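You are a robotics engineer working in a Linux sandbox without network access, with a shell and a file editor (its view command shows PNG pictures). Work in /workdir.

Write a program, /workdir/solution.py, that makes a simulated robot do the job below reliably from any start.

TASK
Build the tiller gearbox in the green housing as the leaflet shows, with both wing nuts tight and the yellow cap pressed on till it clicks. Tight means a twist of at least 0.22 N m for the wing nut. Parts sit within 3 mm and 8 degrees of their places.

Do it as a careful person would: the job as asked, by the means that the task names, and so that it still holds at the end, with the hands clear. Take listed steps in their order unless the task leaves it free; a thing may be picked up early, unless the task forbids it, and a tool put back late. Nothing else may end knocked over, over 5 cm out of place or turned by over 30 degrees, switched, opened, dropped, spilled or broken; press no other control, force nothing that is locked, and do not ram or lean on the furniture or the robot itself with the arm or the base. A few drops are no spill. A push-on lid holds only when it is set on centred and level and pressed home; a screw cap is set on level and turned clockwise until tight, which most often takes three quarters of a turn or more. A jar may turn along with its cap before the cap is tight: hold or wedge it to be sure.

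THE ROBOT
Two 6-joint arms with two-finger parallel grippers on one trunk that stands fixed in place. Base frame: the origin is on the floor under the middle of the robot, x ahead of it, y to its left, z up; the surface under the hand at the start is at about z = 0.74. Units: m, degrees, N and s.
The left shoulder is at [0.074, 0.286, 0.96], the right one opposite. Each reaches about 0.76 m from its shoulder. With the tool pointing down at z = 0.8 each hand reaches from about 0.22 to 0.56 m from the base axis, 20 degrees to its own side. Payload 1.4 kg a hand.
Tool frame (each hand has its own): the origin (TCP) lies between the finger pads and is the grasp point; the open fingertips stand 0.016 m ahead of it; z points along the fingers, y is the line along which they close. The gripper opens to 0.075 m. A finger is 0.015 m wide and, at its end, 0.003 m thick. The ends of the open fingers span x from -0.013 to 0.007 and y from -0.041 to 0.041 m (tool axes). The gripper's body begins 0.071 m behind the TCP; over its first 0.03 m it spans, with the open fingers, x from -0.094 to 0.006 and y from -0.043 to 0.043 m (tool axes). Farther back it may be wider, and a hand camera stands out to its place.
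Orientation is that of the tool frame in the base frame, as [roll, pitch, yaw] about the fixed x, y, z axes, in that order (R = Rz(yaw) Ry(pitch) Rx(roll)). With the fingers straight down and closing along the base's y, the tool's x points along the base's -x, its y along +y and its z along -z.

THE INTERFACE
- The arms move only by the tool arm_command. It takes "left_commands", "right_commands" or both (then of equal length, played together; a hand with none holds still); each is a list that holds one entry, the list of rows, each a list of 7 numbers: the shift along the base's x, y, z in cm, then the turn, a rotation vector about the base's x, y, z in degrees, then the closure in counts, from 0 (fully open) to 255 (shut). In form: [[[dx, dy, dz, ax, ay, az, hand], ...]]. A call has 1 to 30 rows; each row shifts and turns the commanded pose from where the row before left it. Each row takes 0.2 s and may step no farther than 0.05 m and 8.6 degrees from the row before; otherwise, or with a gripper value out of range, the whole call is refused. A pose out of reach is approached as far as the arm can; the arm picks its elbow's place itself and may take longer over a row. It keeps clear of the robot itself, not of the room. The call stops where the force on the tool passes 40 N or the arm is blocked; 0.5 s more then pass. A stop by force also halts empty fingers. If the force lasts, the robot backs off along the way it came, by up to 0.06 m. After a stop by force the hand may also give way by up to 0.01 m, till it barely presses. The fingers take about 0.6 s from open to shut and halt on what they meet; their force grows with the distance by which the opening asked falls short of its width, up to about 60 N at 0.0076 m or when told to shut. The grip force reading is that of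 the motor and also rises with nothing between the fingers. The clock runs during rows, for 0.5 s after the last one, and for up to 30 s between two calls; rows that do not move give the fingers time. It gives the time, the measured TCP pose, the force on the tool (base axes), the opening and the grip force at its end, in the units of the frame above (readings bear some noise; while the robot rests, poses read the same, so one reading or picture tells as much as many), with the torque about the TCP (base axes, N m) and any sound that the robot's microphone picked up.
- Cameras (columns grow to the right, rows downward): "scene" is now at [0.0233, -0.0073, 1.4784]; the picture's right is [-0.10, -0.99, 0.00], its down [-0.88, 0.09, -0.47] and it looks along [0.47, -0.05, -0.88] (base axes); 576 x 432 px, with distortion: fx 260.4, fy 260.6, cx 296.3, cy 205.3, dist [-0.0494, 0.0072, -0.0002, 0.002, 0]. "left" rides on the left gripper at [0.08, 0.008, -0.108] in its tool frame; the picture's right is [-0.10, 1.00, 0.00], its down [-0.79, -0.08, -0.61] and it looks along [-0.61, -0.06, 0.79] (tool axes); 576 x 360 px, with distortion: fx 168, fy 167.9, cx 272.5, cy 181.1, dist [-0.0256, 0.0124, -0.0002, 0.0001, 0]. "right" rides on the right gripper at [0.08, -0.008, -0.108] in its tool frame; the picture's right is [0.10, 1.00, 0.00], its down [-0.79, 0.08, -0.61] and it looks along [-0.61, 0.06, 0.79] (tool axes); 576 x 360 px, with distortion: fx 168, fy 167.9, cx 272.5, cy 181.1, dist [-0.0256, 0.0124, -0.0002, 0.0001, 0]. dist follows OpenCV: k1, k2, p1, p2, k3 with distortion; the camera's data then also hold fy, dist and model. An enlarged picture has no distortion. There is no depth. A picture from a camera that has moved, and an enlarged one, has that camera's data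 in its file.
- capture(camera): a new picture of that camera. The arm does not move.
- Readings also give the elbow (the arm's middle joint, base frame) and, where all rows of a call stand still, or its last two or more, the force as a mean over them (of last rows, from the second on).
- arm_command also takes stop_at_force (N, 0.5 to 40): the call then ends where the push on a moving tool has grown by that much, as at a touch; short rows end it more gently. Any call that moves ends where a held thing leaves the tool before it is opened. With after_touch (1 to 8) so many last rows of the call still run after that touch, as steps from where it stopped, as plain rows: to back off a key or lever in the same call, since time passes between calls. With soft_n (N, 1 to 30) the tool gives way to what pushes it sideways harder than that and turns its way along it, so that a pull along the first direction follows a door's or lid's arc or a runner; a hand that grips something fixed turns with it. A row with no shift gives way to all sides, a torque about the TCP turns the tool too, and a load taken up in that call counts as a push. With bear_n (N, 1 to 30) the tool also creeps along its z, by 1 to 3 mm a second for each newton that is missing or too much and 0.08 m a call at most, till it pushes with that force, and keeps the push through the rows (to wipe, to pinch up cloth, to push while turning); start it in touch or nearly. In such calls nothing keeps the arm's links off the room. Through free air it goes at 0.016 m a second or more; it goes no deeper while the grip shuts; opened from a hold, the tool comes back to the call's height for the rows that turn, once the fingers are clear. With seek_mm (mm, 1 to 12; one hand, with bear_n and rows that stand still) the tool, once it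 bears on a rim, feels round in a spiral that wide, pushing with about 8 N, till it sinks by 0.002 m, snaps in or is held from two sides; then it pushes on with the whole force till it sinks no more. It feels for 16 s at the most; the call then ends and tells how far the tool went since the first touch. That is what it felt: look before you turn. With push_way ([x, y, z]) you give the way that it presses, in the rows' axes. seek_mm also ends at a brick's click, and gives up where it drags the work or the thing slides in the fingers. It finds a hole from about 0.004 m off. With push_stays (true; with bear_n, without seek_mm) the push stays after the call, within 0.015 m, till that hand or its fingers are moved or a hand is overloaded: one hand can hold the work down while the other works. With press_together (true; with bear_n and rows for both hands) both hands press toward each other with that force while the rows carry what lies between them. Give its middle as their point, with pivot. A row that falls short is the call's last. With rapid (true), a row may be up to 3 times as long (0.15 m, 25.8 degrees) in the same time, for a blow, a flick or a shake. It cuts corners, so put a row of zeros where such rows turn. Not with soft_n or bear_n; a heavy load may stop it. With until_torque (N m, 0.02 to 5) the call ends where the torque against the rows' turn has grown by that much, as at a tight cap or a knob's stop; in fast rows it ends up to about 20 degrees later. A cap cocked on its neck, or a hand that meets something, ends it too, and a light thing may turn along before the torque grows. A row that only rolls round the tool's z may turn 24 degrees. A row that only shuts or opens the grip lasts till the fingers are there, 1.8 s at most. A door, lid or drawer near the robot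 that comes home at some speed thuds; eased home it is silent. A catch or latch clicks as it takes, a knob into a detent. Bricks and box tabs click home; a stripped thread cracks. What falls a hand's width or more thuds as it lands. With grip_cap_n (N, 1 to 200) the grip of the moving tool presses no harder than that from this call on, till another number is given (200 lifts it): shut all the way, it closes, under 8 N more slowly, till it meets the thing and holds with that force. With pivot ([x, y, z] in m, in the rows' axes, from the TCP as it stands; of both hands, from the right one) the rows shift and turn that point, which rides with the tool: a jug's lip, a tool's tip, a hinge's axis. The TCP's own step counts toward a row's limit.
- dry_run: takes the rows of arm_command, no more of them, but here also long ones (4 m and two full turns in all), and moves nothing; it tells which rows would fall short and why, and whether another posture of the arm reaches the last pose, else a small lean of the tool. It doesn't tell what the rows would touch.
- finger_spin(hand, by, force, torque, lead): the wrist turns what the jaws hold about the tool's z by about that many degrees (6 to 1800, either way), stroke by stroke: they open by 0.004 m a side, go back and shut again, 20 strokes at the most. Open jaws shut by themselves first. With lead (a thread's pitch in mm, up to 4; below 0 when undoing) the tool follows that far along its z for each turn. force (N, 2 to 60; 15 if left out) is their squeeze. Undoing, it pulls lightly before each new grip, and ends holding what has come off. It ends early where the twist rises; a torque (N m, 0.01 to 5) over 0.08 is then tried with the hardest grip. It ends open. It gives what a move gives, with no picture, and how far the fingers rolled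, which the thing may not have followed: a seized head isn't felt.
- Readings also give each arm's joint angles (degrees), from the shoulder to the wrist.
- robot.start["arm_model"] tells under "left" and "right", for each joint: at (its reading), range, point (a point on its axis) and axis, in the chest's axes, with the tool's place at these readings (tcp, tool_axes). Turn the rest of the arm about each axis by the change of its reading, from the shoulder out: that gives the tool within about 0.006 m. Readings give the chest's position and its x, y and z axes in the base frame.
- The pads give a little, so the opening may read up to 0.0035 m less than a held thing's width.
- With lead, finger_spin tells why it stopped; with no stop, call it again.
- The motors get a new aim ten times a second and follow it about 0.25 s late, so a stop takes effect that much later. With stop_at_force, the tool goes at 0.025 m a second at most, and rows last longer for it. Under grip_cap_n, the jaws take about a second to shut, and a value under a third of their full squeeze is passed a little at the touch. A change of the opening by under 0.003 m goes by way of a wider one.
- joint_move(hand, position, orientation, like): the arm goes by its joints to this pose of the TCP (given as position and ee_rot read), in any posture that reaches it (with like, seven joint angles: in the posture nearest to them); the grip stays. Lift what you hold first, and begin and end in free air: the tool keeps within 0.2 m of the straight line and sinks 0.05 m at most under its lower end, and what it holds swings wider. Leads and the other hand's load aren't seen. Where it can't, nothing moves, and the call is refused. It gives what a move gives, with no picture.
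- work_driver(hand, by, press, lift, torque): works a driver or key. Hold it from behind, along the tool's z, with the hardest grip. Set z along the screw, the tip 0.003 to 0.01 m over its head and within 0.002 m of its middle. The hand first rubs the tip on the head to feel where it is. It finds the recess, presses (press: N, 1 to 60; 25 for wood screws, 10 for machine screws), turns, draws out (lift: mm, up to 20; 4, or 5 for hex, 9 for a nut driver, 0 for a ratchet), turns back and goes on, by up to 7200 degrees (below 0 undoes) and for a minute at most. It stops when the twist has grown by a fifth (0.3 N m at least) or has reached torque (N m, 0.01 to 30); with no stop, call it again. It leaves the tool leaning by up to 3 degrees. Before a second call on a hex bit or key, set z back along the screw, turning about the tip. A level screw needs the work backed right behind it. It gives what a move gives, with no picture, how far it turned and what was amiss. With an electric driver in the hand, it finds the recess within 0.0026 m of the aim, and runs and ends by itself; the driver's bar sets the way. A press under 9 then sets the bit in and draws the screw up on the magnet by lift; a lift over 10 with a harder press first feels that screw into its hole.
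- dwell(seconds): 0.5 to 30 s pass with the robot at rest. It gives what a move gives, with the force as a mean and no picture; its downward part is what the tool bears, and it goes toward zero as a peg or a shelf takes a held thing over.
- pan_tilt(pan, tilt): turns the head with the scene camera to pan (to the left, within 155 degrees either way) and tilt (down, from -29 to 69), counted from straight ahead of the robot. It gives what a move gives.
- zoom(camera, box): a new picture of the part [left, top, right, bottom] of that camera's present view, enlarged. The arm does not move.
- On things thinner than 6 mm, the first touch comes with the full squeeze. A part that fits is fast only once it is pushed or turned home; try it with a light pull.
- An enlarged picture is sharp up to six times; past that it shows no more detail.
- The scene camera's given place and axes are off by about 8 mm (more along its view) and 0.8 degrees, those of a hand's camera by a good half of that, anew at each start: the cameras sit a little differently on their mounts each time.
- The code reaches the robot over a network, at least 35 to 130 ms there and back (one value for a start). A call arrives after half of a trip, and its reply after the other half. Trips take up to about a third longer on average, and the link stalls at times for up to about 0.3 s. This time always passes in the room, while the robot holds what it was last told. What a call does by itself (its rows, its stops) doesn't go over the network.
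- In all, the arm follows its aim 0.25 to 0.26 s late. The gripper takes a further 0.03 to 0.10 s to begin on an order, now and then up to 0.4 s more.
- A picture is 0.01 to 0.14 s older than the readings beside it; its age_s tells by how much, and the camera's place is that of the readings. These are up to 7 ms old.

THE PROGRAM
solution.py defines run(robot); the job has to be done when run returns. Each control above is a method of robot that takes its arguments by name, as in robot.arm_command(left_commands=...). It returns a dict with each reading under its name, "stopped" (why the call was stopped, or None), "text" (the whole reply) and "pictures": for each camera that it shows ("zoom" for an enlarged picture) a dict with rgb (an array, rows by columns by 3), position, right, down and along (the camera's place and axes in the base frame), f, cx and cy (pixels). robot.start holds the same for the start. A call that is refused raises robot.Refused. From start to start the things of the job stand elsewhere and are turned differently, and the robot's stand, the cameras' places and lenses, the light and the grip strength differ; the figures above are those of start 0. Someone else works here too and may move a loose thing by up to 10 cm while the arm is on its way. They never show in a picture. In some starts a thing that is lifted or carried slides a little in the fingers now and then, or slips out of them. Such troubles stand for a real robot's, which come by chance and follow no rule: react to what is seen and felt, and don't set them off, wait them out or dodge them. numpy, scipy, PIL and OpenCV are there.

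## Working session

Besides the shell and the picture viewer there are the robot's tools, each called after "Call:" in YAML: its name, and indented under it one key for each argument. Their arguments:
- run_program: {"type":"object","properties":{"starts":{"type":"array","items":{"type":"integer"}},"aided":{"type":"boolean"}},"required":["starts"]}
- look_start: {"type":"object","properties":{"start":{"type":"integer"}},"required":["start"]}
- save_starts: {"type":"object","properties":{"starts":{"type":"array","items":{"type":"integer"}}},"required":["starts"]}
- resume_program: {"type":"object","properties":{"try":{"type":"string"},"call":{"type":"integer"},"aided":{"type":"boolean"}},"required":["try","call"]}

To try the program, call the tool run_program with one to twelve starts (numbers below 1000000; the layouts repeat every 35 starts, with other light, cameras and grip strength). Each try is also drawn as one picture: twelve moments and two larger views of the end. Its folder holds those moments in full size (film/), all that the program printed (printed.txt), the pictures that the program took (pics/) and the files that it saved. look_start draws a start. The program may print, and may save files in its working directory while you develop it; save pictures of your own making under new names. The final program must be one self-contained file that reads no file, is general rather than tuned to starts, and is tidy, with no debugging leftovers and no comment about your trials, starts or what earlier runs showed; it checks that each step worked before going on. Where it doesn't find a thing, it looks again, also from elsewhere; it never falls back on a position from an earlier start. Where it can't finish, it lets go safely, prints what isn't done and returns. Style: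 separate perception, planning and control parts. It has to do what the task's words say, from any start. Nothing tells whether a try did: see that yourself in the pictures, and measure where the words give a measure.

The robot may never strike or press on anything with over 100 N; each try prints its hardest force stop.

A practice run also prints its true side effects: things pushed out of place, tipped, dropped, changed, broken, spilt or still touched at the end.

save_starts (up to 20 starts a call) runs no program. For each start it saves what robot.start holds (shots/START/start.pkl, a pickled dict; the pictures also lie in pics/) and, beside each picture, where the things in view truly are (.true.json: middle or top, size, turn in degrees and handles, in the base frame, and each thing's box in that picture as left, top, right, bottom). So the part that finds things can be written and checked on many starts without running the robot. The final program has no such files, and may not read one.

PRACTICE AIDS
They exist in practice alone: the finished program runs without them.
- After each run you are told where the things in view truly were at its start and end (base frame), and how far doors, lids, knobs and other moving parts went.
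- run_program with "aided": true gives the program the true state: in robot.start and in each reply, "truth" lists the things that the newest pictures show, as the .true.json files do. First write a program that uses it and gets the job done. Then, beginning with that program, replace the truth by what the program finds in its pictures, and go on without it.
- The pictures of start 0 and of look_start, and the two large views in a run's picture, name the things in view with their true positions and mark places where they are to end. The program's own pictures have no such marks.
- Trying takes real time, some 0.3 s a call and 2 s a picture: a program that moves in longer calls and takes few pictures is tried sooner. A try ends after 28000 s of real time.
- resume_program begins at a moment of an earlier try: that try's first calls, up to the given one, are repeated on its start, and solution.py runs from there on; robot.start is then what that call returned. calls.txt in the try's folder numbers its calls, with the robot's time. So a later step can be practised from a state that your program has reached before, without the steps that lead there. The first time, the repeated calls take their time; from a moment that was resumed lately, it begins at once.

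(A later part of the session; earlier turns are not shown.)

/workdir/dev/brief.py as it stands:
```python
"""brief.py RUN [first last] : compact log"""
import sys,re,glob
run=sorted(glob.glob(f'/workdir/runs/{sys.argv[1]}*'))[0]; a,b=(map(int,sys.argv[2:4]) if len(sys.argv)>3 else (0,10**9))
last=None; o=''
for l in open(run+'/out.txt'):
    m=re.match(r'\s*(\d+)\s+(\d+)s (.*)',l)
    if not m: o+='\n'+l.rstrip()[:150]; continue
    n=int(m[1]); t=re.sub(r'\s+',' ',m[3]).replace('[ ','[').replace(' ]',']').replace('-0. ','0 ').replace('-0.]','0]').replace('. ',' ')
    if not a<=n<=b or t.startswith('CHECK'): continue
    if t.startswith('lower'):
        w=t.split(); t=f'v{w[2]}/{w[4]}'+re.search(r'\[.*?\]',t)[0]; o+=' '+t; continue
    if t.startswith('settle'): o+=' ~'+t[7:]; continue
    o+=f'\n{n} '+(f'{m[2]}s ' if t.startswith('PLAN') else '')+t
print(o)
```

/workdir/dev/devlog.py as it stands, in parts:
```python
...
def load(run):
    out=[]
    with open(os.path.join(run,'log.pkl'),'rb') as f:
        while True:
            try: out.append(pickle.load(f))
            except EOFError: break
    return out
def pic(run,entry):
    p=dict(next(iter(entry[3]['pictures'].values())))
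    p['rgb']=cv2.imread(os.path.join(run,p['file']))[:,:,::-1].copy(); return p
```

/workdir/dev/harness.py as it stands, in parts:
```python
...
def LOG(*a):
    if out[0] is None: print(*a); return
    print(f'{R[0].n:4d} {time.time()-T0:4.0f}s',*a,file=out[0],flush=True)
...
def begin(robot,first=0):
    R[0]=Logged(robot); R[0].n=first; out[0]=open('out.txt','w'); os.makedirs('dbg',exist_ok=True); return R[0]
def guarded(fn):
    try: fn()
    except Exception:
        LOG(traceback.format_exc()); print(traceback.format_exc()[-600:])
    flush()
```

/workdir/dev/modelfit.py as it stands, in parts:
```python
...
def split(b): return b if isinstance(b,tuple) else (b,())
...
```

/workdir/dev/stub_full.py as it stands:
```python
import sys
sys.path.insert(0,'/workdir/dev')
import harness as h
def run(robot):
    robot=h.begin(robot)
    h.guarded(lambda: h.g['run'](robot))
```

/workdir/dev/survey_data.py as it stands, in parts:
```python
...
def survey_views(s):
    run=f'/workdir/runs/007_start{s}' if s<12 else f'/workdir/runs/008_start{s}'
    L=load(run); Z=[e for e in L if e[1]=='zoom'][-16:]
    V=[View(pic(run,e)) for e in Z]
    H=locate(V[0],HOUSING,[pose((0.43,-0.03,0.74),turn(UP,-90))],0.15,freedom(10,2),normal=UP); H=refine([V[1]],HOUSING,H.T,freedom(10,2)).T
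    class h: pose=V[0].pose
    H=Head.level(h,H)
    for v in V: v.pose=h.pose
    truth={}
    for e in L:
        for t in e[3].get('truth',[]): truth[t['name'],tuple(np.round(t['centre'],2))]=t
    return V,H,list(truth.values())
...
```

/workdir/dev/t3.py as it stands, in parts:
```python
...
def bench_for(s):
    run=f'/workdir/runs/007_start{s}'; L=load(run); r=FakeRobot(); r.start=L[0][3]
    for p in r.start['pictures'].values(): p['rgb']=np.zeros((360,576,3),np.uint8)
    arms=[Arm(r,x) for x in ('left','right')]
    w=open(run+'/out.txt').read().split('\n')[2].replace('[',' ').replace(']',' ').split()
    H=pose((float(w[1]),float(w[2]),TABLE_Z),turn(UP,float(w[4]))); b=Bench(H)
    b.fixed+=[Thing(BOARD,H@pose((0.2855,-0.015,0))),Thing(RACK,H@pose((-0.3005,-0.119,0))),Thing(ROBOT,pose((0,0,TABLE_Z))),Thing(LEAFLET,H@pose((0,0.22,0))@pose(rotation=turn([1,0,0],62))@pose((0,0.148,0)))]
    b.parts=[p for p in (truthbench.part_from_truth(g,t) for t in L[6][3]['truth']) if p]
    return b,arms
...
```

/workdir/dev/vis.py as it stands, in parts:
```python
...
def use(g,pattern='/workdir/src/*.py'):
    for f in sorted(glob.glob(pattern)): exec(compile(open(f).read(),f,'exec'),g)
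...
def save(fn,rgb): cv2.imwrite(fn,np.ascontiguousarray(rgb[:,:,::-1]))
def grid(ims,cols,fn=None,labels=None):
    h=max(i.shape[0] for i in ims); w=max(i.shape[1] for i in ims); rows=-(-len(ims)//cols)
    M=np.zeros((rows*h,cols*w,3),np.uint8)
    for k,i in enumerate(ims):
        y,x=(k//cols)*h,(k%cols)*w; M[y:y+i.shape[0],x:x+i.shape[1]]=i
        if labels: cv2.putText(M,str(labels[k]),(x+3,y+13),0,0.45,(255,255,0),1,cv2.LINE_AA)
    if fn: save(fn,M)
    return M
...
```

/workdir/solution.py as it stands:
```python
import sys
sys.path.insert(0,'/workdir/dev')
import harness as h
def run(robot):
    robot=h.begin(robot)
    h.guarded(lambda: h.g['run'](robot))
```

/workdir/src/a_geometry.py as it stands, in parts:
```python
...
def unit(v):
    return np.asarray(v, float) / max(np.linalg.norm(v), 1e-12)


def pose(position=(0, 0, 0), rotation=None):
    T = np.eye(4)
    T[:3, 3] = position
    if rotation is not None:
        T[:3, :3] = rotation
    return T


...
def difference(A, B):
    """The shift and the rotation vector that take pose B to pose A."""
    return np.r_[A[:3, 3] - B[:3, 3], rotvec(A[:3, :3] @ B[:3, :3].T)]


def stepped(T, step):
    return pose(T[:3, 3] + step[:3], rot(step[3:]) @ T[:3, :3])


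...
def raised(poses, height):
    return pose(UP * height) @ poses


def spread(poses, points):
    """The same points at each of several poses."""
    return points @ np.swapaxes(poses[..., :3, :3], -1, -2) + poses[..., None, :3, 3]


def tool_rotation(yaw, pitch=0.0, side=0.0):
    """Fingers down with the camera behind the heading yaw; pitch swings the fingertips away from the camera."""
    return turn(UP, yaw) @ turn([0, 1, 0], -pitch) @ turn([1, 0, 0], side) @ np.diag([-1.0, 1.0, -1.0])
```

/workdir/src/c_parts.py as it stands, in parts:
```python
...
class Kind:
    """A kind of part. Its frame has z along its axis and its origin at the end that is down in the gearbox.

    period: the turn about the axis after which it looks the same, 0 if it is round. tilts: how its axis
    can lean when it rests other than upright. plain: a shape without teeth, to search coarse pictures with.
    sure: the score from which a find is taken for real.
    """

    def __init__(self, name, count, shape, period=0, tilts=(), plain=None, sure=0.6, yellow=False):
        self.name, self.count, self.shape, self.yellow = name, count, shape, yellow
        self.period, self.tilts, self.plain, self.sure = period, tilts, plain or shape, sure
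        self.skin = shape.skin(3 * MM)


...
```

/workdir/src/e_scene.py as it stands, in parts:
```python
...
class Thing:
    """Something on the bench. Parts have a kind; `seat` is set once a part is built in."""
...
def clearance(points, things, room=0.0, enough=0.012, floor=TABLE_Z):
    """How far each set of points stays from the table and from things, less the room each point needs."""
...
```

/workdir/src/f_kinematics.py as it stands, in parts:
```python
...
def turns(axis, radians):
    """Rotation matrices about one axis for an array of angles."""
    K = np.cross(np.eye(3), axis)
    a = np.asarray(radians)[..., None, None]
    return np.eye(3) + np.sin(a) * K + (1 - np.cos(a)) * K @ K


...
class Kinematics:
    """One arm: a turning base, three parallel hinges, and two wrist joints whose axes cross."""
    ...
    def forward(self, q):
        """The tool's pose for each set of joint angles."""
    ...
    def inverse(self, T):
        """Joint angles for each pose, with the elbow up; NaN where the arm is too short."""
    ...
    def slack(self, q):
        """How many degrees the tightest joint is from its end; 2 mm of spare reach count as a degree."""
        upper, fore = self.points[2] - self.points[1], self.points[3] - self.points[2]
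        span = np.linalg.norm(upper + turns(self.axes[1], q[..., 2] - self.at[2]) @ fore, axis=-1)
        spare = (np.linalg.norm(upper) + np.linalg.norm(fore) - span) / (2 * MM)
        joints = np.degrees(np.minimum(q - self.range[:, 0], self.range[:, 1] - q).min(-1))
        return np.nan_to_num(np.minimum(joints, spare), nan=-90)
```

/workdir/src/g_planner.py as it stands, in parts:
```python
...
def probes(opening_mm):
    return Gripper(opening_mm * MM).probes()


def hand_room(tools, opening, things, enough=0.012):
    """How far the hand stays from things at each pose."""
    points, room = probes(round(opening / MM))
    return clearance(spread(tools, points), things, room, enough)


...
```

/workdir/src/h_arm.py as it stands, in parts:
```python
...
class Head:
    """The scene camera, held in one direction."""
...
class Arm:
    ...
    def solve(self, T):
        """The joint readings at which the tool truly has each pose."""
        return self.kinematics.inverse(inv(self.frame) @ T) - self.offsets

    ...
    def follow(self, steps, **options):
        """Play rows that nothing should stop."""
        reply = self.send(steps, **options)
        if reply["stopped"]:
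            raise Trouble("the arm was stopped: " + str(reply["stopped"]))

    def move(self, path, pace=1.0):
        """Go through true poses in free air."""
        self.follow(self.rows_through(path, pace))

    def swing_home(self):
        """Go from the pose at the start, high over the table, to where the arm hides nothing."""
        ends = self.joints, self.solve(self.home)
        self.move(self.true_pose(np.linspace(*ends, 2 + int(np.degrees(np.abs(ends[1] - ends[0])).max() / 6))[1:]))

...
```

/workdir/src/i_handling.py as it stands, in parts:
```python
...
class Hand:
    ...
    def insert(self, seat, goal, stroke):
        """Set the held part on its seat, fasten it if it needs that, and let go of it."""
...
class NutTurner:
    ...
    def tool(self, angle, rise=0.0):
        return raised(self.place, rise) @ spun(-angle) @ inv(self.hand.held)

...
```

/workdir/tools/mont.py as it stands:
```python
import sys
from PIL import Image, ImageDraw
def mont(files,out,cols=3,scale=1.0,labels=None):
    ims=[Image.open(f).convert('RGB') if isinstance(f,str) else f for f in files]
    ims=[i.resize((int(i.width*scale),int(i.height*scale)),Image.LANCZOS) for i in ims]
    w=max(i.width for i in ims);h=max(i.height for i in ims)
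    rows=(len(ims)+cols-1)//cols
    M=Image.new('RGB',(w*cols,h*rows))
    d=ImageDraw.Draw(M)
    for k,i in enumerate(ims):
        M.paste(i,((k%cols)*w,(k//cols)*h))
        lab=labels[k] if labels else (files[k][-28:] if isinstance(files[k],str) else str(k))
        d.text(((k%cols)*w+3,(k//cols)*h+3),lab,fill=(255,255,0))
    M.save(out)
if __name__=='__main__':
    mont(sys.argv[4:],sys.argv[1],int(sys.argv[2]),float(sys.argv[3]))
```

```bash
cd /workdir
python3 dev/brief.py 020_start1 | cut -c1-260 | grep -v "^[0-9]* fix\|^[0-9]* held [a-z]* [a-z ]*0.[5-9]" | head -70
```

```text
13 housing [0.466 0.089 0.74] -89.5 leaflet 0.78 [-0.131 0.311 0.133] 3
30 stock gasket 0.72 [0.344 0.388 0.758] t0; cover 0.72 [0.565 0.427 0.762] t0; input pinion 0.67 [0.282 -0.151 0.781] t1; wing nut 0.55 [0.355 -0.019 0.75] t1; bush 0.66 [0.34 0.097 0.751] t1; double gear 0.65 [0.461 -0.052 0.773] t0; bush 0.68 [0.6 0.135 0.7
30 80s PLAN input bush left cost 0.7 bush [0.34 0.097 0.751] lean 1 
38 find bush 0.73 309 [-0.8 -1.2 1.1 -0.4 0 0.] ~[2.2 -0.6 1.] ~[-0.4 0.4 1.]
41 gripped 23.8 of 25.6
57 check 0.71 293 [-0.2 -0.5 0 -0.2 0.4 0.]
57 164s PLAN middle bush right cost 3.0 bush [0.551 -0.128 0.76] lean 25 
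66 find bush 0.67 321 [-1.3 0 0.6 0.4 0.4 0.] ~[-0.4 0.1 -1.2]
68 gripped 23.9 of 25.6
81 held up at 14.6 ~[-1.5 -1.4 -1.6] ~[-0.4 -0.9 -1.8] ~[0.6 -0.3 1.4]
88 held up at 5.5
95 check 0.61 286 [0.4 0 0.9 0.1 -1.1 0]
95 245s PLAN output bush left cost 3.2 bush [0.6 0.135 0.751] lean 30 
97 HEARD None stopped in row 6 (right hand): the arm was blocked; the commanded pose is now the measured
97 TROUBLE output bush the arm was stopped: stopped in row 6 (right hand): the arm was blocked; the commanded pose is now the measured one
98 HEARD None stopped in row 4 (right hand): the arm was blocked; the commanded pose is now the measured
116 stock gasket 0.72 [0.344 0.388 0.758] t0; cover 0.72 [0.565 0.427 0.762] t0; input pinion 0.67 [0.282 -0.151 0.781] t1; wing nut 0.55 [0.355 -0.019 0.75] t1; double gear 0.65 [0.461 -0.052 0.773] t0; bush 0.68 [0.6 0.135 0.751] t1; output gear 0.55 [0.44 -
116 297s PLAN output bush left cost 3.2 bush [0.6 0.135 0.751] lean 30 
118 find bush 0.71 301 [2 -1.4 2.1 0.1 -0.4 0.] ~[-2.8 -0.6 1.] ~[-1.3 0.1 -1.] ~[1.3 -2 3.7] ~[2 1.9 0.9]
123 gripped 23.9 of 25.6
133 held up at 14.7 ~[-1 1.1 -1.2] ~[-1.6 0 -1.8] ~[-0.2 0.6 -1.4]
140 held up at 12.8 ~[-1.1 0.6 -0.8] ~[0.5 -1.4 0.1] ~[1.1 1.9 0.3] ~[1.2 -1.2 2.4] v13.2/7.3[-2.5 0.5]
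145 held up at 13.2 ~[-2.3 0.5 -2.] ~[1.8 -1.6 2.1] ~[-0.3 -0.1 -0.8] v14.5/10.5[-1.2 0.2]
149 held up at 14.5 ~[-1.6 -0.7 -0.3] ~[1.7 0.2 2.] ~[-1.4 -0.1 -3.4] ~[3.1 -0.1 2.4] v12.4/7.3[-2.3 0.6]
154 held up at 12.4 ~[-0.7 0.2 -1.] v13.3/10.7[-1.3 1.] v13.4/3.7[-3.3 1.8]
157 held up at 13.4 ~[-0.2 -0.1 -1.3] v13.7/11.0[-2.3 1.4] v13.1/4.0[-3 2.1]
160 held up at 13.1 ~[-2.6 1.6 -2.3] ~[-0.3 0.5 -0.6] v13.1/10.3[0.7 -0.6] v2.5/3.3[-1.4 0.] v1.8/-3.7[-2 0.8]
167 check 0.75 263 [0.1 -0.1 0 -0.4 0 0.]
167 410s PLAN input pinion left cost 1.1 input pinion [0.282 -0.151 0.781] lean 10 
170 find input pinion 0.68 230 [-3 -0.9 -0.7 -0.5 1.8 0] ~[-1.9 -1.3 1.] ~[0.2 0.7 0.7]
173 gripped 11.1 of 11.9
191 check 0.66 230 [-0.1 -0.5 -0.2 -0.5 0.4 0.7]
191 452s PLAN double gear left cost 2.3 double gear [0.461 -0.052 0.773] lean 25 
193 find double gear 0.64 386 [-1.4 -2.5 1.1 0.4 0.5 0.] ~[-0.7 0 1.7]
195 gripped 10.9 of 11.9
202 mesh [0.68, 0.51, 0.32, 0.39, 0.36, 0.68] 222 phase -14.2 ~[-5.8 0.7 -3.8] ~[0.3 -3 1.3] ~[-0.1 1.8 0.] ~[-1.3 0.8 -2.1]
214 check 0.70 252 [-0.2 0.2 0.9 0.1 0.3 -0.3]
214 509s PLAN output gear right cost 1.9 output gear [0.44 -0.178 0.794] lean 20 
218 find output gear 0.50 458 [1 -2.3 -5.3 0 -0.4 0.]
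220 find output gear 0.50 457 [0.5 -1 1.2 0 -0.1 0] ~[-0.1 1 0.1]
222 gripped 11.2 of 11.9
229 mesh [0.24, 0.25, 0.26, 0.34, 0.25, 0.23] 95 phase -7.4 ~[3.1 2.7 4.9] ~[0.7 -1.4 0.9] ~[-0.6 1.3 0.7] ~[0.2 -0.6 -2.5]
235 Traceback (most recent call last):
  File "/workdir/dev/harness.py", line 67, in guarded
    try: fn()
         ~~^^
  File "solution.py", line 6, in <lambda>
    h.guarded(lambda: h.g['run'](robot))
                      ~~~~~~~~~~^^^^^^^
  File "/workdir/src/j_job.py", line 101, in run
    while left and job.fill(left[0]):
                   ~~~~~~~~^^^^^^^^^
  File "/workdir/src/j_job.py", line 86, in fill
    self.step(seat)
    ~~~~~~~~~^^^^^^
  File "/workdir/src/j_job.py", line 60, in step
    hand.insert(seat, plan.goal, plan.stroke)
    ~~~~~~~~~~~^^^^^^^^^^^^^^^^^^^^^^^^^^^^^^
  File "/workdir/src/i_handling.py", line 271, in insert
    self.feel_in(seat, goal, seat.drop)
    ~~~~~~~~~~~~^^^^^^^^^^^^^^^^^^^^^^^
  File "/workdir/src/i_handling.py", line 236, in feel_in
    left = arm.lower(target @ inv(self.held), self.held[:3, 3], min(until, 0.8 * MM))
  File "/workdir/src/h_arm.py", line 222, in lower
    self.follow([self.aim_for(raised(T, level - 7 * MM * min(k / 4, 1)), shake)
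    ~~~~~~~~~~~^^^^^^^^^^^^^^^^^^^^^^^^^^^^^^^^^^^^^^^^^^^^^^^^^^^^^^^^^^^^^^^^
                 for k, shake in enumerate((1.0, -1.0, 1.0, -0.8, 0.4, 0), 1)])
                 ^^^^^^^^^^^^^^^^^^^^^^^^^^^^^^^^^^^^^^^^^^^^^^^^^^^^^^^^^^^^^^
  File "/workdir/src/h_arm.py", line 187, in follow
```

```bash
cd /workdir; python3 dev/brief.py 020_start1 225 235 | cut -c1-200 | head -12;  python3 dev/brief.py 020_start1 74 95 | cut -c1-200; python3 - <<'E'
import sys; sys.path.insert(0,'/workdir/dev')
from devlog import load
import numpy as np
np.set_printoptions(precision=1,suppress=True,linewidth=200)
L=load('/workdir/runs/020_start1')
for e in L[94:100]:
    if e[1]=='arm_command':
        k=[k for k in e[2] if 'commands' in k][0]; s=k.split('_')[0]
        print(e[0],s,len(e[2][k][0]),np.array(e[2][k][0][:7])[:,:6].round(1).tolist(),e[3][s+'_position'],e[3][s+'_joint angles'],e[3][s+'_ft_force'],e[3]['stopped'])
print(sum(e[4] for e in L), {n:(sum(1 for e in L if e[1]==n),round(sum(e[4] for e in L if e[1]==n))) for n in ('zoom','arm_command')}, sum(len(list(e[2].values())[0][0]) for e in L if e[1]=='arm_command'))
E
```

```text
225 held output gear 0.50 390 [1.5 -0.1 -0.6 -3.6 0.1 -10.5]
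227 held output gear 0.50 390 [0.5 0.2 -0.7 -4 0.2 -10.6]
228 fix 0.74 602 [0.9 2.2 2 0.3 -0.2 0.] [0.18 0.22 0.42 0.23 0.27 0.16]
229 mesh [0.24, 0.25, 0.26, 0.34, 0.25, 0.23] 95 phase -7.4 ~[3.1 2.7 4.9] ~[0.7 -1.4 0.9] ~[-0.6 1.3 0.7] ~[0.2 -0.6 -2.5]
234 held output gear 0.52 390 [0.1 0 -0.2 -3.9 0 -10.6]
235 fix 0.73 609 [-0.1 -0.7 0 0 0.2 0] [0.19 0.18 0.37 0.22 0.29 0.16]
235 Traceback (most recent call last):
  File "/workdir/dev/harness.py", line 67, in guarded
    try: fn()
         ~~^^
  File "solution.py", line 6, in <lambda>

74 fix 0.76 676 [0.3 1.9 1.9 0.3 -0.3 -0.3] [0.17 0.18 0.26 0.23 0.24 0.18] ~[0.9 0.5 -2.3] ~[-1 -1 -1.6] ~[-0.1 0.7 2.4] ~[2.2 1.6 0.8]
79 held bush 0.66 258 [0 -0.1 -0.2 0 -0.2 -0.1]
80 fix 0.76 642 [-0.9 0.3 0.3 0 0 0.] [0.17 0.19 0.24 0.22 0.23 0.19] v14.6/10.5[-3.6 -1.7]
81 held up at 14.6 ~[-1.5 -1.4 -1.6] ~[-0.4 -0.9 -1.8] ~[0.6 -0.3 1.4]
85 held bush 0.64 259 [-0.1 0 0.2 0 -0.1 -0.1]
86 fix 0.76 641 [-0.1 0.7 0.6 0 -0.1 0] [0.17 0.19 0.24 0.22 0.23 0.19] v12.3/8.3[-0.6 0.1] v5.5/1.3[0.9 0.5]
88 held up at 5.5
90 held bush 0.61 260 [-0.1 0 0.1 0 -0.1 0.]
91 fix 0.75 621 [0.8 -0.4 0 0 0 -0.2] [0.18 0.19 0.24 0.22 0.23 0.2] v2.8/1.5[0.9 0.3] v0.7/-5.5[0.2 0.5]
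95 fix 0.76 636 [0.2 -0.1 0.8 0 0 0] [0.18 0.2 0.26 0.21 0.22 0.19]
95 check 0.61 286 [0.4 0 0.9 0.1 -1.1 0]
95 245s PLAN output bush left cost 3.2 bush [0.6 0.135 0.751] lean 30 
  File "/workdir/dev/harness.py", line 67, in guarded
    try: fn()
         ~~^^
  File "solution.py", line 6, in <lambda>
    h.guarded(lambda: h.g['run'](robot))
                      ~~~~~~~~~~^^^^^^^
  File "/workdir/src/j_job.py", line 101, in run
    while left and job.fill(left[0]):
                   ~~~~~~~~^^^^^^^^^
  File "/workdir/src/j_job.py", line 86, in fill
    self.step(seat)
    ~~~~~~~~~^^^^^^
  File "/workdir/src/j_job.py", line 60, in step
    hand.insert(seat, plan.goal, plan.stroke)
    ~~~~~~~~~~~^^^^^^^^^^^^^^^^^^^^^^^^^^^^^^
  File "/workdir/src/i_handling.py", line 271, in insert
    self.feel_in(seat, goal, seat.drop)
    ~~~~~~~~~~~~^^^^^^^^^^^^^^^^^^^^^^^
  File "/workdir/src/i_handling.py", line 236, in feel_in
    left = arm.lower(target @ inv(self.held), self.held[:3, 3], min(until, 0.8 * MM))
  File "/workdir/src/h_arm.py", line 222, in lower
    self.follow([self.aim_for(raised(T, level - 7 * MM * min(k / 4, 1)), shake)
    ~~~~~~~~~~~^^^^^^^^^^^^^^^^^^^^^^^^^^^^^^^^^^^^^^^^^^^^^^^^^^^^^^^^^^^^^^^^
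                 for k, shake in enumerate((1.0, -1.0, 1.0, -0.8, 0.4, 0), 1)])
                 ^^^^^^^^^^^^^^^^^^^^^^^^^^^^^^^^^^^^^^^^^^^^^^^^^^^^^^^^^^^^^^
  File "/workdir/src/h_arm.py", line 187, in follow
    reply = self.send(steps, **options)
  File "/workdir/src/h_arm.py", line 164, in send
    reply = self.robot.arm_command(**{self.side + "_commands": [rows]}, **options)
  File "/workdir/dev/devlog.py", line 17, in call
    t=time.time(); r=fn(**kw); s.n+=1; s._save(name,kw,r,time.time()-t); return r
                     ~~^^^^^^
           ~~~~~~~~~~~~^^
Refused: row 1 steps farther than a row can; nothing moved

94 right 7 [[-0.1, -0.1, 0.4, -0.2, 0.4, 0.0], [0.0, 0.0, 0.0, 0.0, 0.0, 0.0], [-0.3, -0.3, 0.8, -0.0, -0.0, -0.0], [-0.3, -0.3, 0.8, -0.0, -0.0, -0.0], [-0.3, -0.3, 0.8, -0.0, -0.0, -0.0], [-0.3, -0.3, 0.8, -0.0, -0.0, -0.0], [0.0, 0.0, 0.0, 0.0, -0.0, 0.0]] [0.4549, 0.0863, 0.8244] [44.0, 53.6, 0.0, 63.9, 34.2, 89.3, 1.6] [1.5, 1.0, 0.2] None
96 right 30 [[0.2, 0.3, -0.3, -0.0, -0.0, 0.1], [1.3, -2.2, 0.5, -0.4, 0.3, -2.4], [1.3, -2.2, 0.5, -0.4, 0.3, -2.4], [1.0, -2.3, 0.5, -0.4, 0.4, -2.4], [1.0, -2.3, 0.5, -0.4, 0.4, -2.4], [0.8, -2.3, 0.5, -0.4, 0.4, -2.4], [0.8, -2.3, 0.5, -0.4, 0.4, -2.4]] [0.2965, -0.5278, 0.9689] [-43.5, 12.2, 0.0, 92.6, 64.8, 89.8, -4.4] [0.7, -0.9, -1.3] None
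97 right 9 [[-3.2, -0.9, 0.6, 0.7, 0.8, -4.8], [-3.2, -0.5, 0.5, 0.8, 0.7, -4.8], [-3.1, -0.1, 0.5, 0.8, 0.6, -4.8], [-3.0, 0.3, 0.4, 0.9, 0.6, -4.8], [-2.8, 0.6, 0.4, 0.9, 0.5, -4.8], [-2.6, 0.9, 0.4, 1.0, 0.4, -4.8], [-2.4, 1.2, 0.3, 1.0, 0.3, -4.8]] [0.1834, -0.5408, 0.9894] [-61.9, 3.4, 0.0, 98.2, 72.0, 89.9, -6.1] [0.3, 0.7, 0.2] stopped in row 6 (right hand): the arm was blocked; the commanded pose is now the measured one
98 right 7 [[-0.0, -0.0, 0.0, -0.0, 0.0, -0.0], [-2.5, 0.3, 0.4, 0.8, 0.5, -4.2], [-2.4, 0.6, 0.3, 0.8, 0.4, -4.2], [-2.2, 0.8, 0.3, 0.8, 0.3, -4.2], [-2.1, 1.0, 0.3, 0.9, 0.3, -4.2], [0.0, 0.0, -0.0, 0.0, -0.0, 0.0], [0.0, 0.0, 0.0, 0.0, -0.0, -0.0]] [0.1722, -0.5383, 0.991] [-63.8, 2.4, 0.0, 98.9, 73.0, 90.0, -6.2] [0.8, -0.2, 0.4] stopped in row 4 (right hand): the arm was blocked; the commanded pose is now the measured one
99 right 6 [[-0.0, 0.0, 0.0, 0.0, -0.0, 0.0], [-2.9, 0.5, 0.4, 0.9, 0.5, -5.0], [-2.7, 0.8, 0.4, 0.9, 0.4, -5.0], [-2.5, 1.1, 0.3, 0.9, 0.3, -5.0], [0.0, 0.0, -0.0, 0.0, -0.0, 0.0], [0.0, 0.0, 0.0, 0.0, -0.0, -0.0]] [0.0924, -0.5165, 1.0025] [-79.8, -4.9, 0.0, 103.7, 77.9, 90.3, -7.3] [0.1, -0.7, 0.0] None
458.2737889289856 {'zoom': (97, 113), 'arm_command': (134, 341)} 1205
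```

```bash
cd /workdir; python3 dev/brief.py 020_start5 | cut -c1-220 | grep -v "^[0-9]* fix\|stock\|^[0-9]* held [a-z]* [a-z ]*0.[5-9]" | head -60
```

```text
13 housing [0.367 0.017 0.74] -89.6 leaflet 0.77 [0.017 0.34 0.13] 3
30 84s PLAN input bush right cost 0.7 bush [0.254 -0.298 0.76] lean 2 
38 find bush 0.71 307 [-8 -0.8 0.1 0.5 1.7 0] ~[0.9 0 1.4]
40 gripped 24.1 of 25.6
56 check 0.74 292 [0.3 -0.3 0.3 -0.2 -0.4 0]
56 173s PLAN middle bush right cost 3.6 bush [0.572 0.001 0.751] lean 30 
58 find bush 0.76 308 [1.1 -1.3 0.5 -0.2 0 0.]
60 find bush 0.74 300 [0.8 0.4 1.1 0.2 -0.1 0.] ~[-0.2 -0.7 -0.9]
62 gripped 24.8 of 25.6
77 check 0.71 264 [0.1 -0.4 0 0.2 -0.4 0]
77 238s PLAN output bush left cost 13.2 bush [0.248 -0.094 0.751] lean 45 [0.359 0.476 0.756]
86 TROUBLE output bush the arm fell short of a pose
105 351s PLAN output bush left cost 13.2 bush [0.248 -0.094 0.751] lean 45 [0.359 0.476 0.756]
108 find bush 0.57 239 [-7.1 -0.1 3.7 0.5 1.1 0]
110 find bush 0.54 242 [1.6 1.6 -0.2 0.8 -0.6 0] ~[3 -2.9 2.3] ~[-1.6 2 -1.5] ~[1.4 -1.4 0.5] ~[1.1 -0.2 1.4]
115 gripped 0.0 of 17.7
116 TROUBLE output bush the fingers missed the bush
135 464s PLAN output bush left cost 13.2 bush [0.251 -0.105 0.751] lean 45 [0.359 0.476 0.756]
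138 find bush 0.58 239 [-2.6 -1.9 2 -0.5 0.4 0.] ~[2.6 -1.5 2.1] ~[1.5 -1 1.7] ~[0.4 -0.1 -1.3]
142 gripped 15.7 of 17.7
144 held bush 0.31 198 [-2.7 1.2 -1.4 0 5 -0.3]
144 TROUBLE output bush the bush is not seen in the fingers ~[4.4 -3.7 4.6] ~[0.7 -0.9 -0.1] v2.2/1.1[1.4 0.5] v0.9/-5.9[-1.2 5.4]
171 609s PLAN output bush left cost 13.2 bush [0.253 -0.114 0.751] lean 45 [0.359 0.476 0.756]
174 find bush 0.58 242 [-2.2 -1.4 0.6 1.3 0.3 0] ~[4.1 -2 3.1] ~[1.3 -0.1 0.6] ~[0.3 -0.5 -0.8]
178 gripped 15.1 of 17.7
180 held bush 0.34 213 [-4.6 5.5 3.6 -1.3 16.8 5.1]
180 TROUBLE output bush the bush is not seen in the fingers ~[3.9 -3.1 2.4] ~[1.3 -0.7 2.8] v0.7/-1.8[-0.5 0.1] v0.0/-8.8[-3.1 5.9]
207 724s PLAN output bush left cost 13.2 bush [0.257 -0.125 0.751] lean 45 [0.359 0.476 0.756]
210 find bush 0.60 241 [-2 -0.6 1.7 -1 -0.2 0.]
212 find bush 0.55 242 [-0.4 -0.6 0.3 -0.3 0 0] ~[3.9 -1.6 1.9] ~[0.3 0.1 2.]
215 gripped 0.0 of 17.7
216 TROUBLE output bush the fingers missed the bush
235 824s PLAN output bush left cost 13.2 bush [0.261 -0.131 0.751] lean 45 [0.359 0.476 0.756]
238 find bush 0.58 241 [-1.6 0 1.5 -1.2 -0.1 0.] ~[3.7 -1.4 3.2] ~[1.4 -0.6 0.3] ~[0.4 -1.6 0.2] ~[-0.8 1.1 0.5]
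243 gripped 15.6 of 17.7
245 held bush 0.31 194 [-4.1 1.5 0.7 0 1.8 0.4]
245 TROUBLE output bush the bush is not seen in the fingers ~[2.1 1.4 -1.2] ~[0.7 1.4 -1.3] v9.1/2.3[-0.2 2.8]
271 957s PLAN output bush left cost 13.3 bush [0.26 -0.13 0.752] lean 46 [0.359 0.476 0.756]
274 find bush 0.32 227 [2.2 -11.3 -2.8 -0.6 2.3 0]
274 TROUBLE output bush the bush is not where it was seen
```

```bash
cd /workdir; cat > dev/backlash.py <<'E'
from vis import *
use(globals())
from scipy.optimize import least_squares
def trace(run,side):
    L=load(run); st=L[0][3]; K=Kinematics(st['arm_model'][side],st['chest position'])
    rd=lambda r:pose(r[side+'_position'],Rotation.from_euler('xyz',r[side+'_ee_rot'],degrees=True).as_matrix())
    aim=rd(st); out=[]
    for n,name,kw,r,dt in L[1:]:
        if name!='arm_command' or side+'_commands' not in kw: continue
        Q=[]
        for row in kw[side+'_commands'][0]:
            aim=stepped(aim,np.r_[np.array(row[:3])/100,np.radians(row[3:6])]); Q.append(aim)
        Q=np.degrees(K.inverse(np.array(Q))); bad=bool(r['stopped']) or 'out of reach' in r['text']
        if bad: aim=rd(r)
        out.append((n,Q,np.degrees(K.inverse(rd(r))),bad,np.array(r[side+'_ft_force']),r[side+'_gripper_width'],rd(r)))
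    return K,out
def features(K,q):
    """lever arms of the links' weights about shoulder, elbow and wrist"""
    a=np.radians(q)-K.at; h=K.axes[1]; c=np.cumsum(a[...,1:4],-1)
    v=[K.points[2]-K.points[1],K.points[3]-K.points[2],K.wrist-K.points[3]+0.1*K.tool[:3,2]]
    u=unit(np.cross(h,UP)); x=[(turns(h,c[...,k])@v[k])@u for k in range(3)]
    return np.stack([x[0],x[1],x[2]],-1)
if __name__=='__main__':
  for run in sys.argv[1:]:
   for side in ('left','right'):
    K,T=trace('/workdir/runs/'+run,side)
    if len(T)<25: continue
    F=[features(K,t[2]) for t in T]
    def sim(p,j):
        res=[]; q=T[0][1][0,j]
        for (n,Q,m,bad,f,w,P),x in zip(T,F):
            g=x[2]*0.5+ (x[1]*1.0+x[2]*0.5 if j<3 else 0)+(x[0]*1.3 if j<2 else 0) if j in (1,2,3) else 0
            d=abs(p[0]+p[3]*abs(g)); s=p[1]+p[2]*g
            for a in Q[:,j]: q=np.clip(q,a-s-d,a-s+d)
            res.append(0 if bad or np.isnan(q) else q-m[j]); q=m[j]
        return np.array(res)
    o=[]
    for j in range(6):
        r=min((least_squares(sim,[d0,0,0,0],args=(j,),loss='soft_l1',f_scale=0.08) for d0 in (0.2,0.6,1.2)),key=lambda r:r.cost)
        e=sim(r.x,j); o.append(f'j{j} d {r.x[0]:.2f}+{r.x[3]:.2f}g s {r.x[1]:.2f}+{r.x[2]:.2f}g med {np.median(abs(e)):.2f} p80 {np.percentile(abs(e),80):.2f}')
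    print(run,side,len(T),*o,sep='\n   ')
E
python3 dev/backlash.py 020_start1 020_start5 019_start3; python3 - <<'E'
import sys; sys.path.insert(0,'/workdir/dev')
from devlog import load
L=load('/workdir/runs/020_start1')
for k in (96,97,98,99): print(k,L[k][3]['t'],[l for l in L[k][3]['text'].split('\n') if not l.startswith(('left','right_','chest','head','t:'))])
L=load('/workdir/runs/020_start5')
k=86; print(k,[l for l in L[k][3]['text'].split('\n') if not l.startswith(('right','chest','head','t:'))])
E
```

```text
020_start1
   left
   95
   j0 d 0.18+0.00g s 0.16+0.00g med 0.12 p80 0.21
   j1 d -0.91+3.30g s 0.30+-1.46g med 0.19 p80 0.52
   j2 d -0.24+2.48g s 0.70+-3.09g med 0.37 p80 0.75
   j3 d 0.16+-2.54g s 0.11+8.26g med 0.27 p80 0.52
   j4 d 0.70+0.00g s -0.13+0.00g med 0.13 p80 0.35
   j5 d 0.28+0.00g s 0.21+0.00g med 0.12 p80 0.25
020_start1
   right
   39
   j0 d 0.09+0.00g s 0.00+0.00g med 0.05 p80 0.16
   j1 d 0.06+0.91g s -0.20+-0.11g med 0.18 p80 0.46
   j2 d 1.38+-3.83g s 1.12+-3.34g med 0.30 p80 0.55
   j3 d 0.36+0.45g s -0.41+0.35g med 0.18 p80 0.53
   j4 d 0.15+0.00g s 0.02+0.00g med 0.08 p80 0.18
   j5 d 0.27+0.00g s -0.02+0.00g med 0.04 p80 0.11
020_start5
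   left
   82
   j0 d 0.00+0.00g s -0.26+0.00g med 0.12 p80 0.30
   j1 d -1.02+3.58g s -1.00+2.26g med 0.17 p80 0.33
   j2 d -0.34+2.52g s 1.72+-7.50g med 0.17 p80 0.44
   j3 d 0.22+-2.93g s 0.16+-7.63g med 0.25 p80 0.50
   j4 d 0.33+0.00g s -0.01+0.00g med 0.12 p80 0.27
   j5 d 0.22+0.00g s -0.32+0.00g med 0.13 p80 0.33
020_start5
   right
   32
   j0 d 0.07+0.00g s -0.03+0.00g med 0.04 p80 0.15
   j1 d -0.10+1.56g s 0.08+-0.43g med 0.08 p80 0.20
   j2 d 0.30+0.36g s -0.53+1.34g med 0.17 p80 0.40
   j3 d 0.36+-5.08g s -0.05+-3.37g med 0.20 p80 0.35
   j4 d 0.24+0.00g s -0.06+0.00g med 0.07 p80 0.20
   j5 d 0.30+0.00g s -0.13+0.00g med 0.08 p80 0.20
019_start3
   left
   78
   j0 d 0.12+0.00g s 0.06+0.00g med 0.06 p80 0.13
   j1 d 0.25+-0.19g s 0.62+-2.00g med 0.23 p80 0.44
   j2 d 0.69+-0.11g s 0.80+-3.13g med 0.27 p80 0.46
   j3 d 0.45+-3.34g s -0.18+4.17g med 0.19 p80 0.36
   j4 d 0.18+0.00g s -0.07+0.00g med 0.20 p80 0.65
   j5 d 0.30+0.00g s -0.25+0.00g med 0.20 p80 0.60
019_start3
   right
   111
   j0 d 0.20+0.00g s 0.01+0.00g med 0.09 p80 0.20
   j1 d 0.83+-0.49g s 0.29+0.17g med 0.13 p80 0.32
   j2 d -0.66+4.32g s -1.58+3.88g med 0.18 p80 0.46
   j3 d 0.39+-0.05g s 0.11+2.85g med 0.35 p80 0.79
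   j4 d 0.16+0.00g s 0.10+0.00g med 0.15 p80 0.34
   j5 d 0.41+0.00g s 0.27+0.00g med 0.17 p80 0.41
96 185.3 ["right joints allow a turn about the tool's z of: [130.0, -120.0]"]
97 187.0 ["right joints allow a turn about the tool's z of: [130.0, -110.0]", 'the right forearm leant on something, up to 16 N', 'stops so far: 1', 'stopped in row 6 (right hand): the arm was blocked; the commanded pose is now the measured one']
98 188.3 ["right joints allow a turn about the tool's z of: [130.0, -120.0]", 'the right forearm leant on something, up to 13 N', 'stops so far: 2', 'stopped in row 4 (right hand): the arm was blocked; the commanded pose is now the measured one']
99 190.2 ["right joints allow a turn about the tool's z of: [130.0, -120.0]", 'the right forearm leant on something, up to 5 N', 'stops so far: 2']
86 ['left_position: [0.2372, -0.0543, 0.826]', 'left_ee_rot: [-178.6, 47.4, 107.8]', 'left_ft_force: [0.0, 0.6, 1.5]', 'left_ft_torque: [0.02, 0.04, 0.0]', 'left_gripper_width: 0.0359', 'left_grip_force: 0.1', 'left_joint angles: [60.0, 15.3, 0.0, 138.3, -20.1, 79.7, -8.4]', 'left_elbow: [0.1068, 0.2235, 1.2141]', "left hand out of reach, approached as far as the arm can: row 15 (row 15: the arm would meet the robot's body; short by 0.032 m and 0.0 degrees)", "left joints allow a turn about the tool's z of: [50.0, -10.0]"]
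```

```bash
cd /workdir; ls runs/020_start1 runs/020_start1/film | head -30; grep -c . runs/020_start1/calls.txt; python3 - <<'E'
import sys; sys.path.insert(0,'/workdir/dev')
from devlog import load
import glob
for run in sorted(glob.glob('/workdir/runs/0[12]*')):
    try: L=load(run)
    except Exception: continue
    for e in L:
        for l in e[3].get('text','').split('\n'):
            if 'leant' in l or 'would meet' in l:
                s='left' if 'left' in l else 'right'; print(run[-10:],e[0],l[:110],e[3][s+'_position'],e[3][s+'_joint angles'])
E
```

```text
runs/020_start1:
calls.txt
dbg
film
film.png
log.pkl
my
out.txt
pics
printed.txt
solution.py

runs/020_start1/film:
00_0s.png
01_14s.png
02_76s.png
03_93s.png
04_114s.png
05_137s.png
06_174s.png
07_227s.png
08_267s.png
09_315s.png
10_390s.png
11_447s.png
235
020_start1 97 the right forearm leant on something, up to 16 N [0.1834, -0.5408, 0.9894] [-61.9, 3.4, 0.0, 98.2, 72.0, 89.9, -6.1]
020_start1 98 the right forearm leant on something, up to 13 N [0.1722, -0.5383, 0.991] [-63.8, 2.4, 0.0, 98.9, 73.0, 90.0, -6.2]
020_start1 99 the right forearm leant on something, up to 5 N [0.0924, -0.5165, 1.0025] [-79.8, -4.9, 0.0, 103.7, 77.9, 90.3, -7.3]
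020_start5 86 left hand out of reach, approached as far as the arm can: row 15 (row 15: the arm would meet the robot's body; [0.2372, -0.0543, 0.826] [60.0, 15.3, 0.0, 138.3, -20.1, 79.7, -8.4]
```

View /workdir/runs/020_start1/film.png

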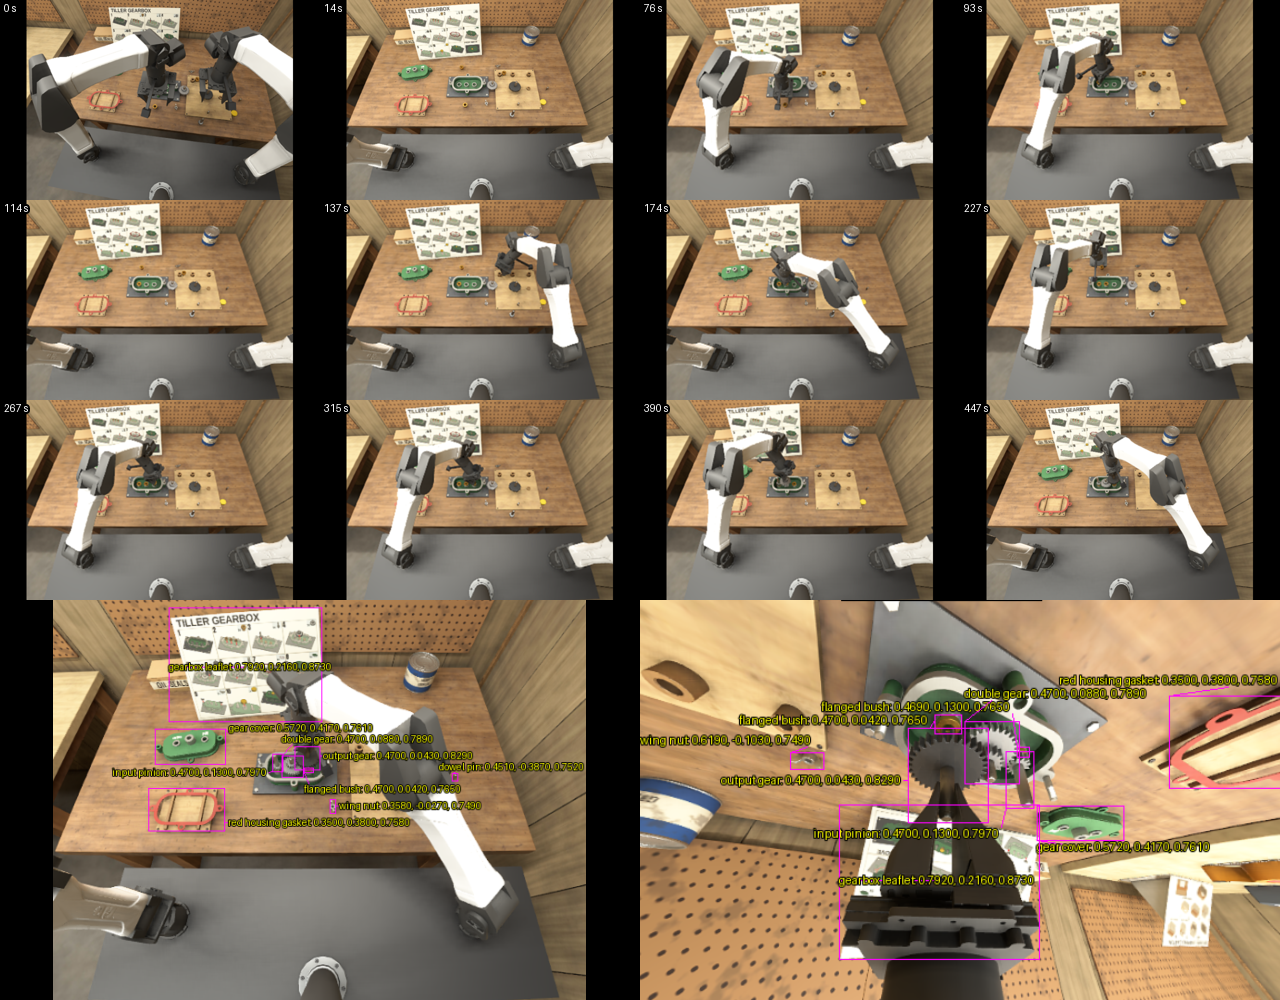

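```bash
cd /workdir; cat > dev/t7.py <<'E'
from vis import *
use(globals())
import pickle
ims=[]
for s in range(12):
    run=f'/workdir/runs/007_start{s}'; L=load(run)
    w=open(run+'/out.txt').read().split('\n')[2].replace('[',' ').replace(']',' ').split(); hx,hy=float(w[1]),float(w[2])
    e=[e for e in L if e[1]=='capture' and 'scene' in e[3]['pictures']][0]; p=pic(run,e)
    X,Y=np.meshgrid(np.arange(hx+0.55,hx-0.35,-0.005),np.arange(hy+0.85,hy-0.85,-0.005),indexing='ij')
    d=np.dstack([X,Y,np.full_like(X,0.74)])-p['position']; ww=d@p['along']; u=d@p['right']/ww; v=d@p['down']/ww; r2=u*u+v*v; k=1-0.0494*r2+0.0072*r2*r2
    im=cv2.remap(p['rgb'],(u*k*p['f']+p['cx']).astype('f'),(v*k*p['f']+p['cy']).astype('f'),cv2.INTER_LINEAR)
    for dy in (-0.7,-0.6,0.6,0.7): im[::4,int((0.85-dy)/0.005)]=(0,255,255)
    im[int((0.55-0.28)/0.005),::4]=(0,255,255)
    cv2.putText(im,f'{s} {hx:.2f} {hy:.2f} R{L[0][3]["right_position"][1]:.2f} L{L[0][3]["left_position"][1]:.2f}',(3,172),0,0.45,(255,255,0),1); ims.append(im)
grid(ims,3,'/workdir/view/m.png')
E
rm -f view/*; python3 dev/t7.py
```

```text
(no output)
```

View /workdir/view/m.png

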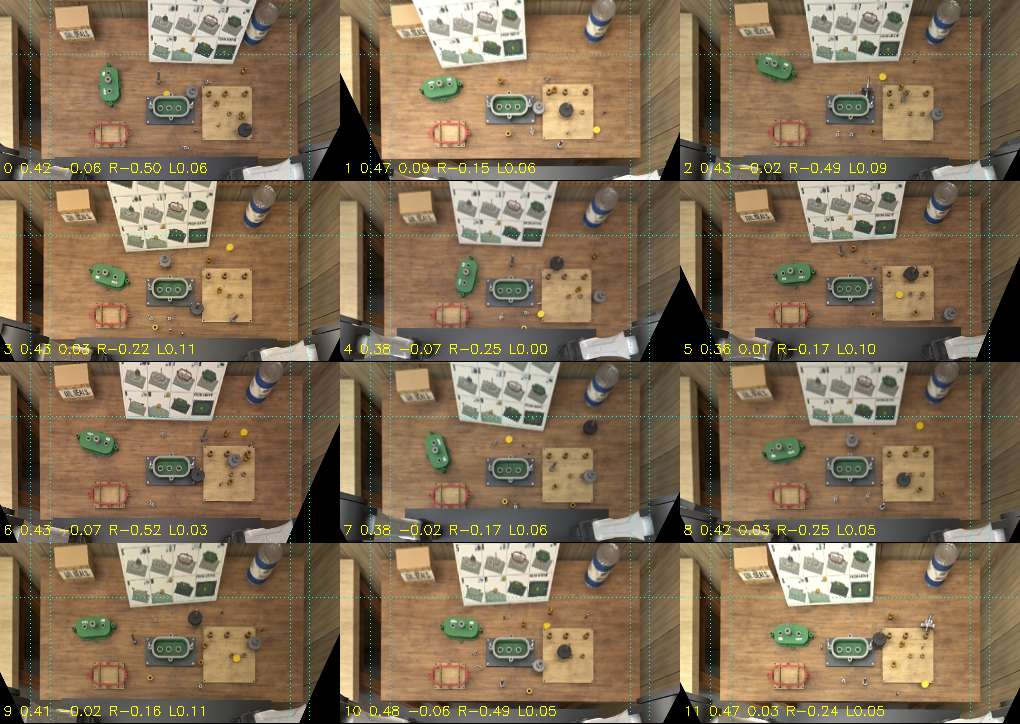

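```bash
cd /workdir; rm -f view/*; D=runs/020_start5/dbg; python3 tools/mont.py view/m.png 3 0.7 $D/0110.jpg $D/0144.jpg $D/0180.jpg $D/0212.jpg $D/0245.jpg $D/0274.jpg; python3 dev/brief.py 020_start5 105 118 | cut -c1-200
```

```text
105 stock gasket 0.77 [0.246 0.316 0.758] t0; cover 0.74 [0.448 0.293 0.762] t0; wing nut 0.61 [0.371 -0.134 0.75] t1; wing nut 0.62 [0.512 -0.057 0.75] t1; double gear 0.72 [0.246 -0.46 0.773] t1; ou
105 351s PLAN output bush left cost 13.2 bush [0.248 -0.094 0.751] lean 45 [0.359 0.476 0.756]
108 find bush 0.57 239 [-7.1 -0.1 3.7 0.5 1.1 0]
110 find bush 0.54 242 [1.6 1.6 -0.2 0.8 -0.6 0] ~[3 -2.9 2.3] ~[-1.6 2 -1.5] ~[1.4 -1.4 0.5] ~[1.1 -0.2 1.4]
115 gripped 0.0 of 17.7
116 TROUBLE output bush the fingers missed the bush
```

View /workdir/view/m.png

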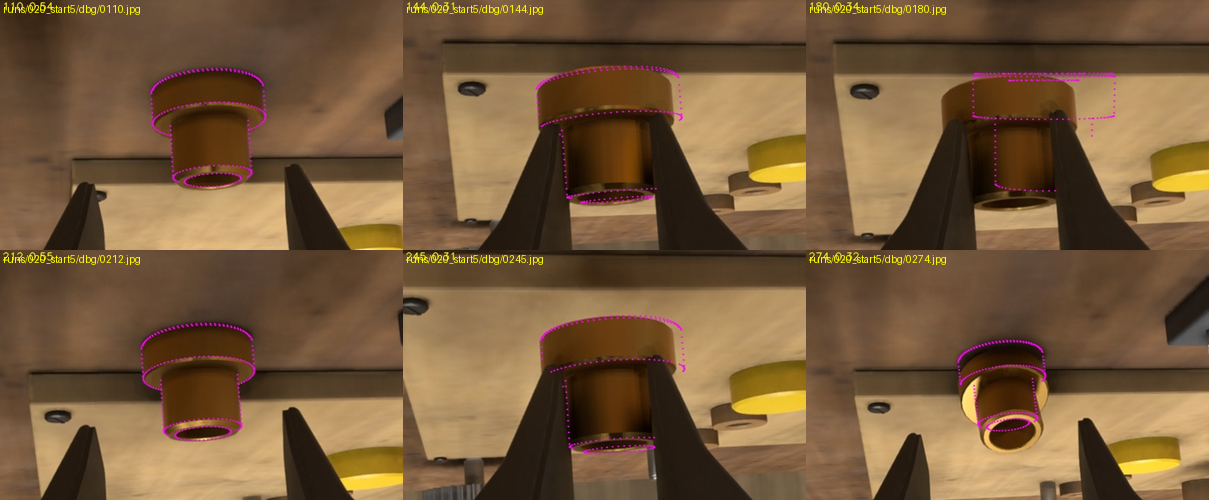

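```bash
cd /workdir; cat > solution.py <<'E'
import sys
sys.path.insert(0,'/workdir/dev')
import harness as h, pickle
from harness import g,LOG
globals().update({k:v for k,v in g.items() if not k.startswith('__')})
def run(robot):
    robot=h.begin(robot)
    def go():
        L,R=[Arm(robot,s) for s in ('left','right')]
        for a in (R,L):
            s=np.sign(a.kinematics.base[1]); a.home=pose((0.218,s*0.423,1.08),tool_rotation(s*38)); a.swing_home(); LOG(np.degrees(a.joints))
        h.vis.save('park.png',Head(robot).camera.robot.capture(camera='scene')['pictures']['scene']['rgb'])
        a=L; K=a.kinematics
        for T in (pose((0.56,0.05,0.88),tool_rotation(-25,30)),pose((0.36,0.15,0.88),tool_rotation(-25,0))):
            q0=a.solve(T); S=np.array([1,1,-1,1,1,1])
            a.move([K.forward(q0-S*np.radians(3))]); a.follow([K.forward(q0-S*np.radians(x)) for x in (2,1,0.5,0)])
            x=0
            for d in (0,0.3,0.3,0.1,0.1,0.6,1.0,0,-0.4,-0.4,-0.4,-0.4,-0.4,-0.4,-0.4,-0.4,-0.2,-1.0,2.5,0.3):
                x+=d; a.follow([K.forward(q0+S*np.radians(x))])
                LOG('aim %.1f'%x,(np.degrees(K.inverse(a.read)-q0)*S).round(2),a.force)
        rng=np.random.default_rng(0); out=[]; plate=[Thing(ROBOT,pose(TABLE_Z*UP))]
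        while len(out)<110:
            T=pose((rng.uniform(0.15,0.3),rng.uniform(-0.15,0.5),rng.uniform(0.765,0.85)),tool_rotation(rng.uniform(-180,180),rng.uniform(-40,55)))
            room=hand_room(T,0.04,plate,0.08) if 0 else clearance(spread(T,probes(40)[0]),plate,0,0.08,floor=0)
            if not (K.slack(a.solve(T))>4 and K.slack(a.solve(raised(T,0.2)))>2 and 0.003<room<0.06): continue
            qs=np.linspace(a.joints,a.solve(raised(T,0.2)),5)[1:]; P=[a.aim,*K.forward(qs),T]
            rows=[[*(difference(q,p)[:3]*100).tolist(),*np.degrees(difference(q,p)[3:]).tolist(),120] for p,q in zip(P,P[1:])]
            r=robot.dry_run(left_commands=[rows]); out.append((T,room,r['text']))
        pickle.dump(out,open('dry.pkl','wb'))
    h.guarded(go)
E
```

```text
(no output)
```

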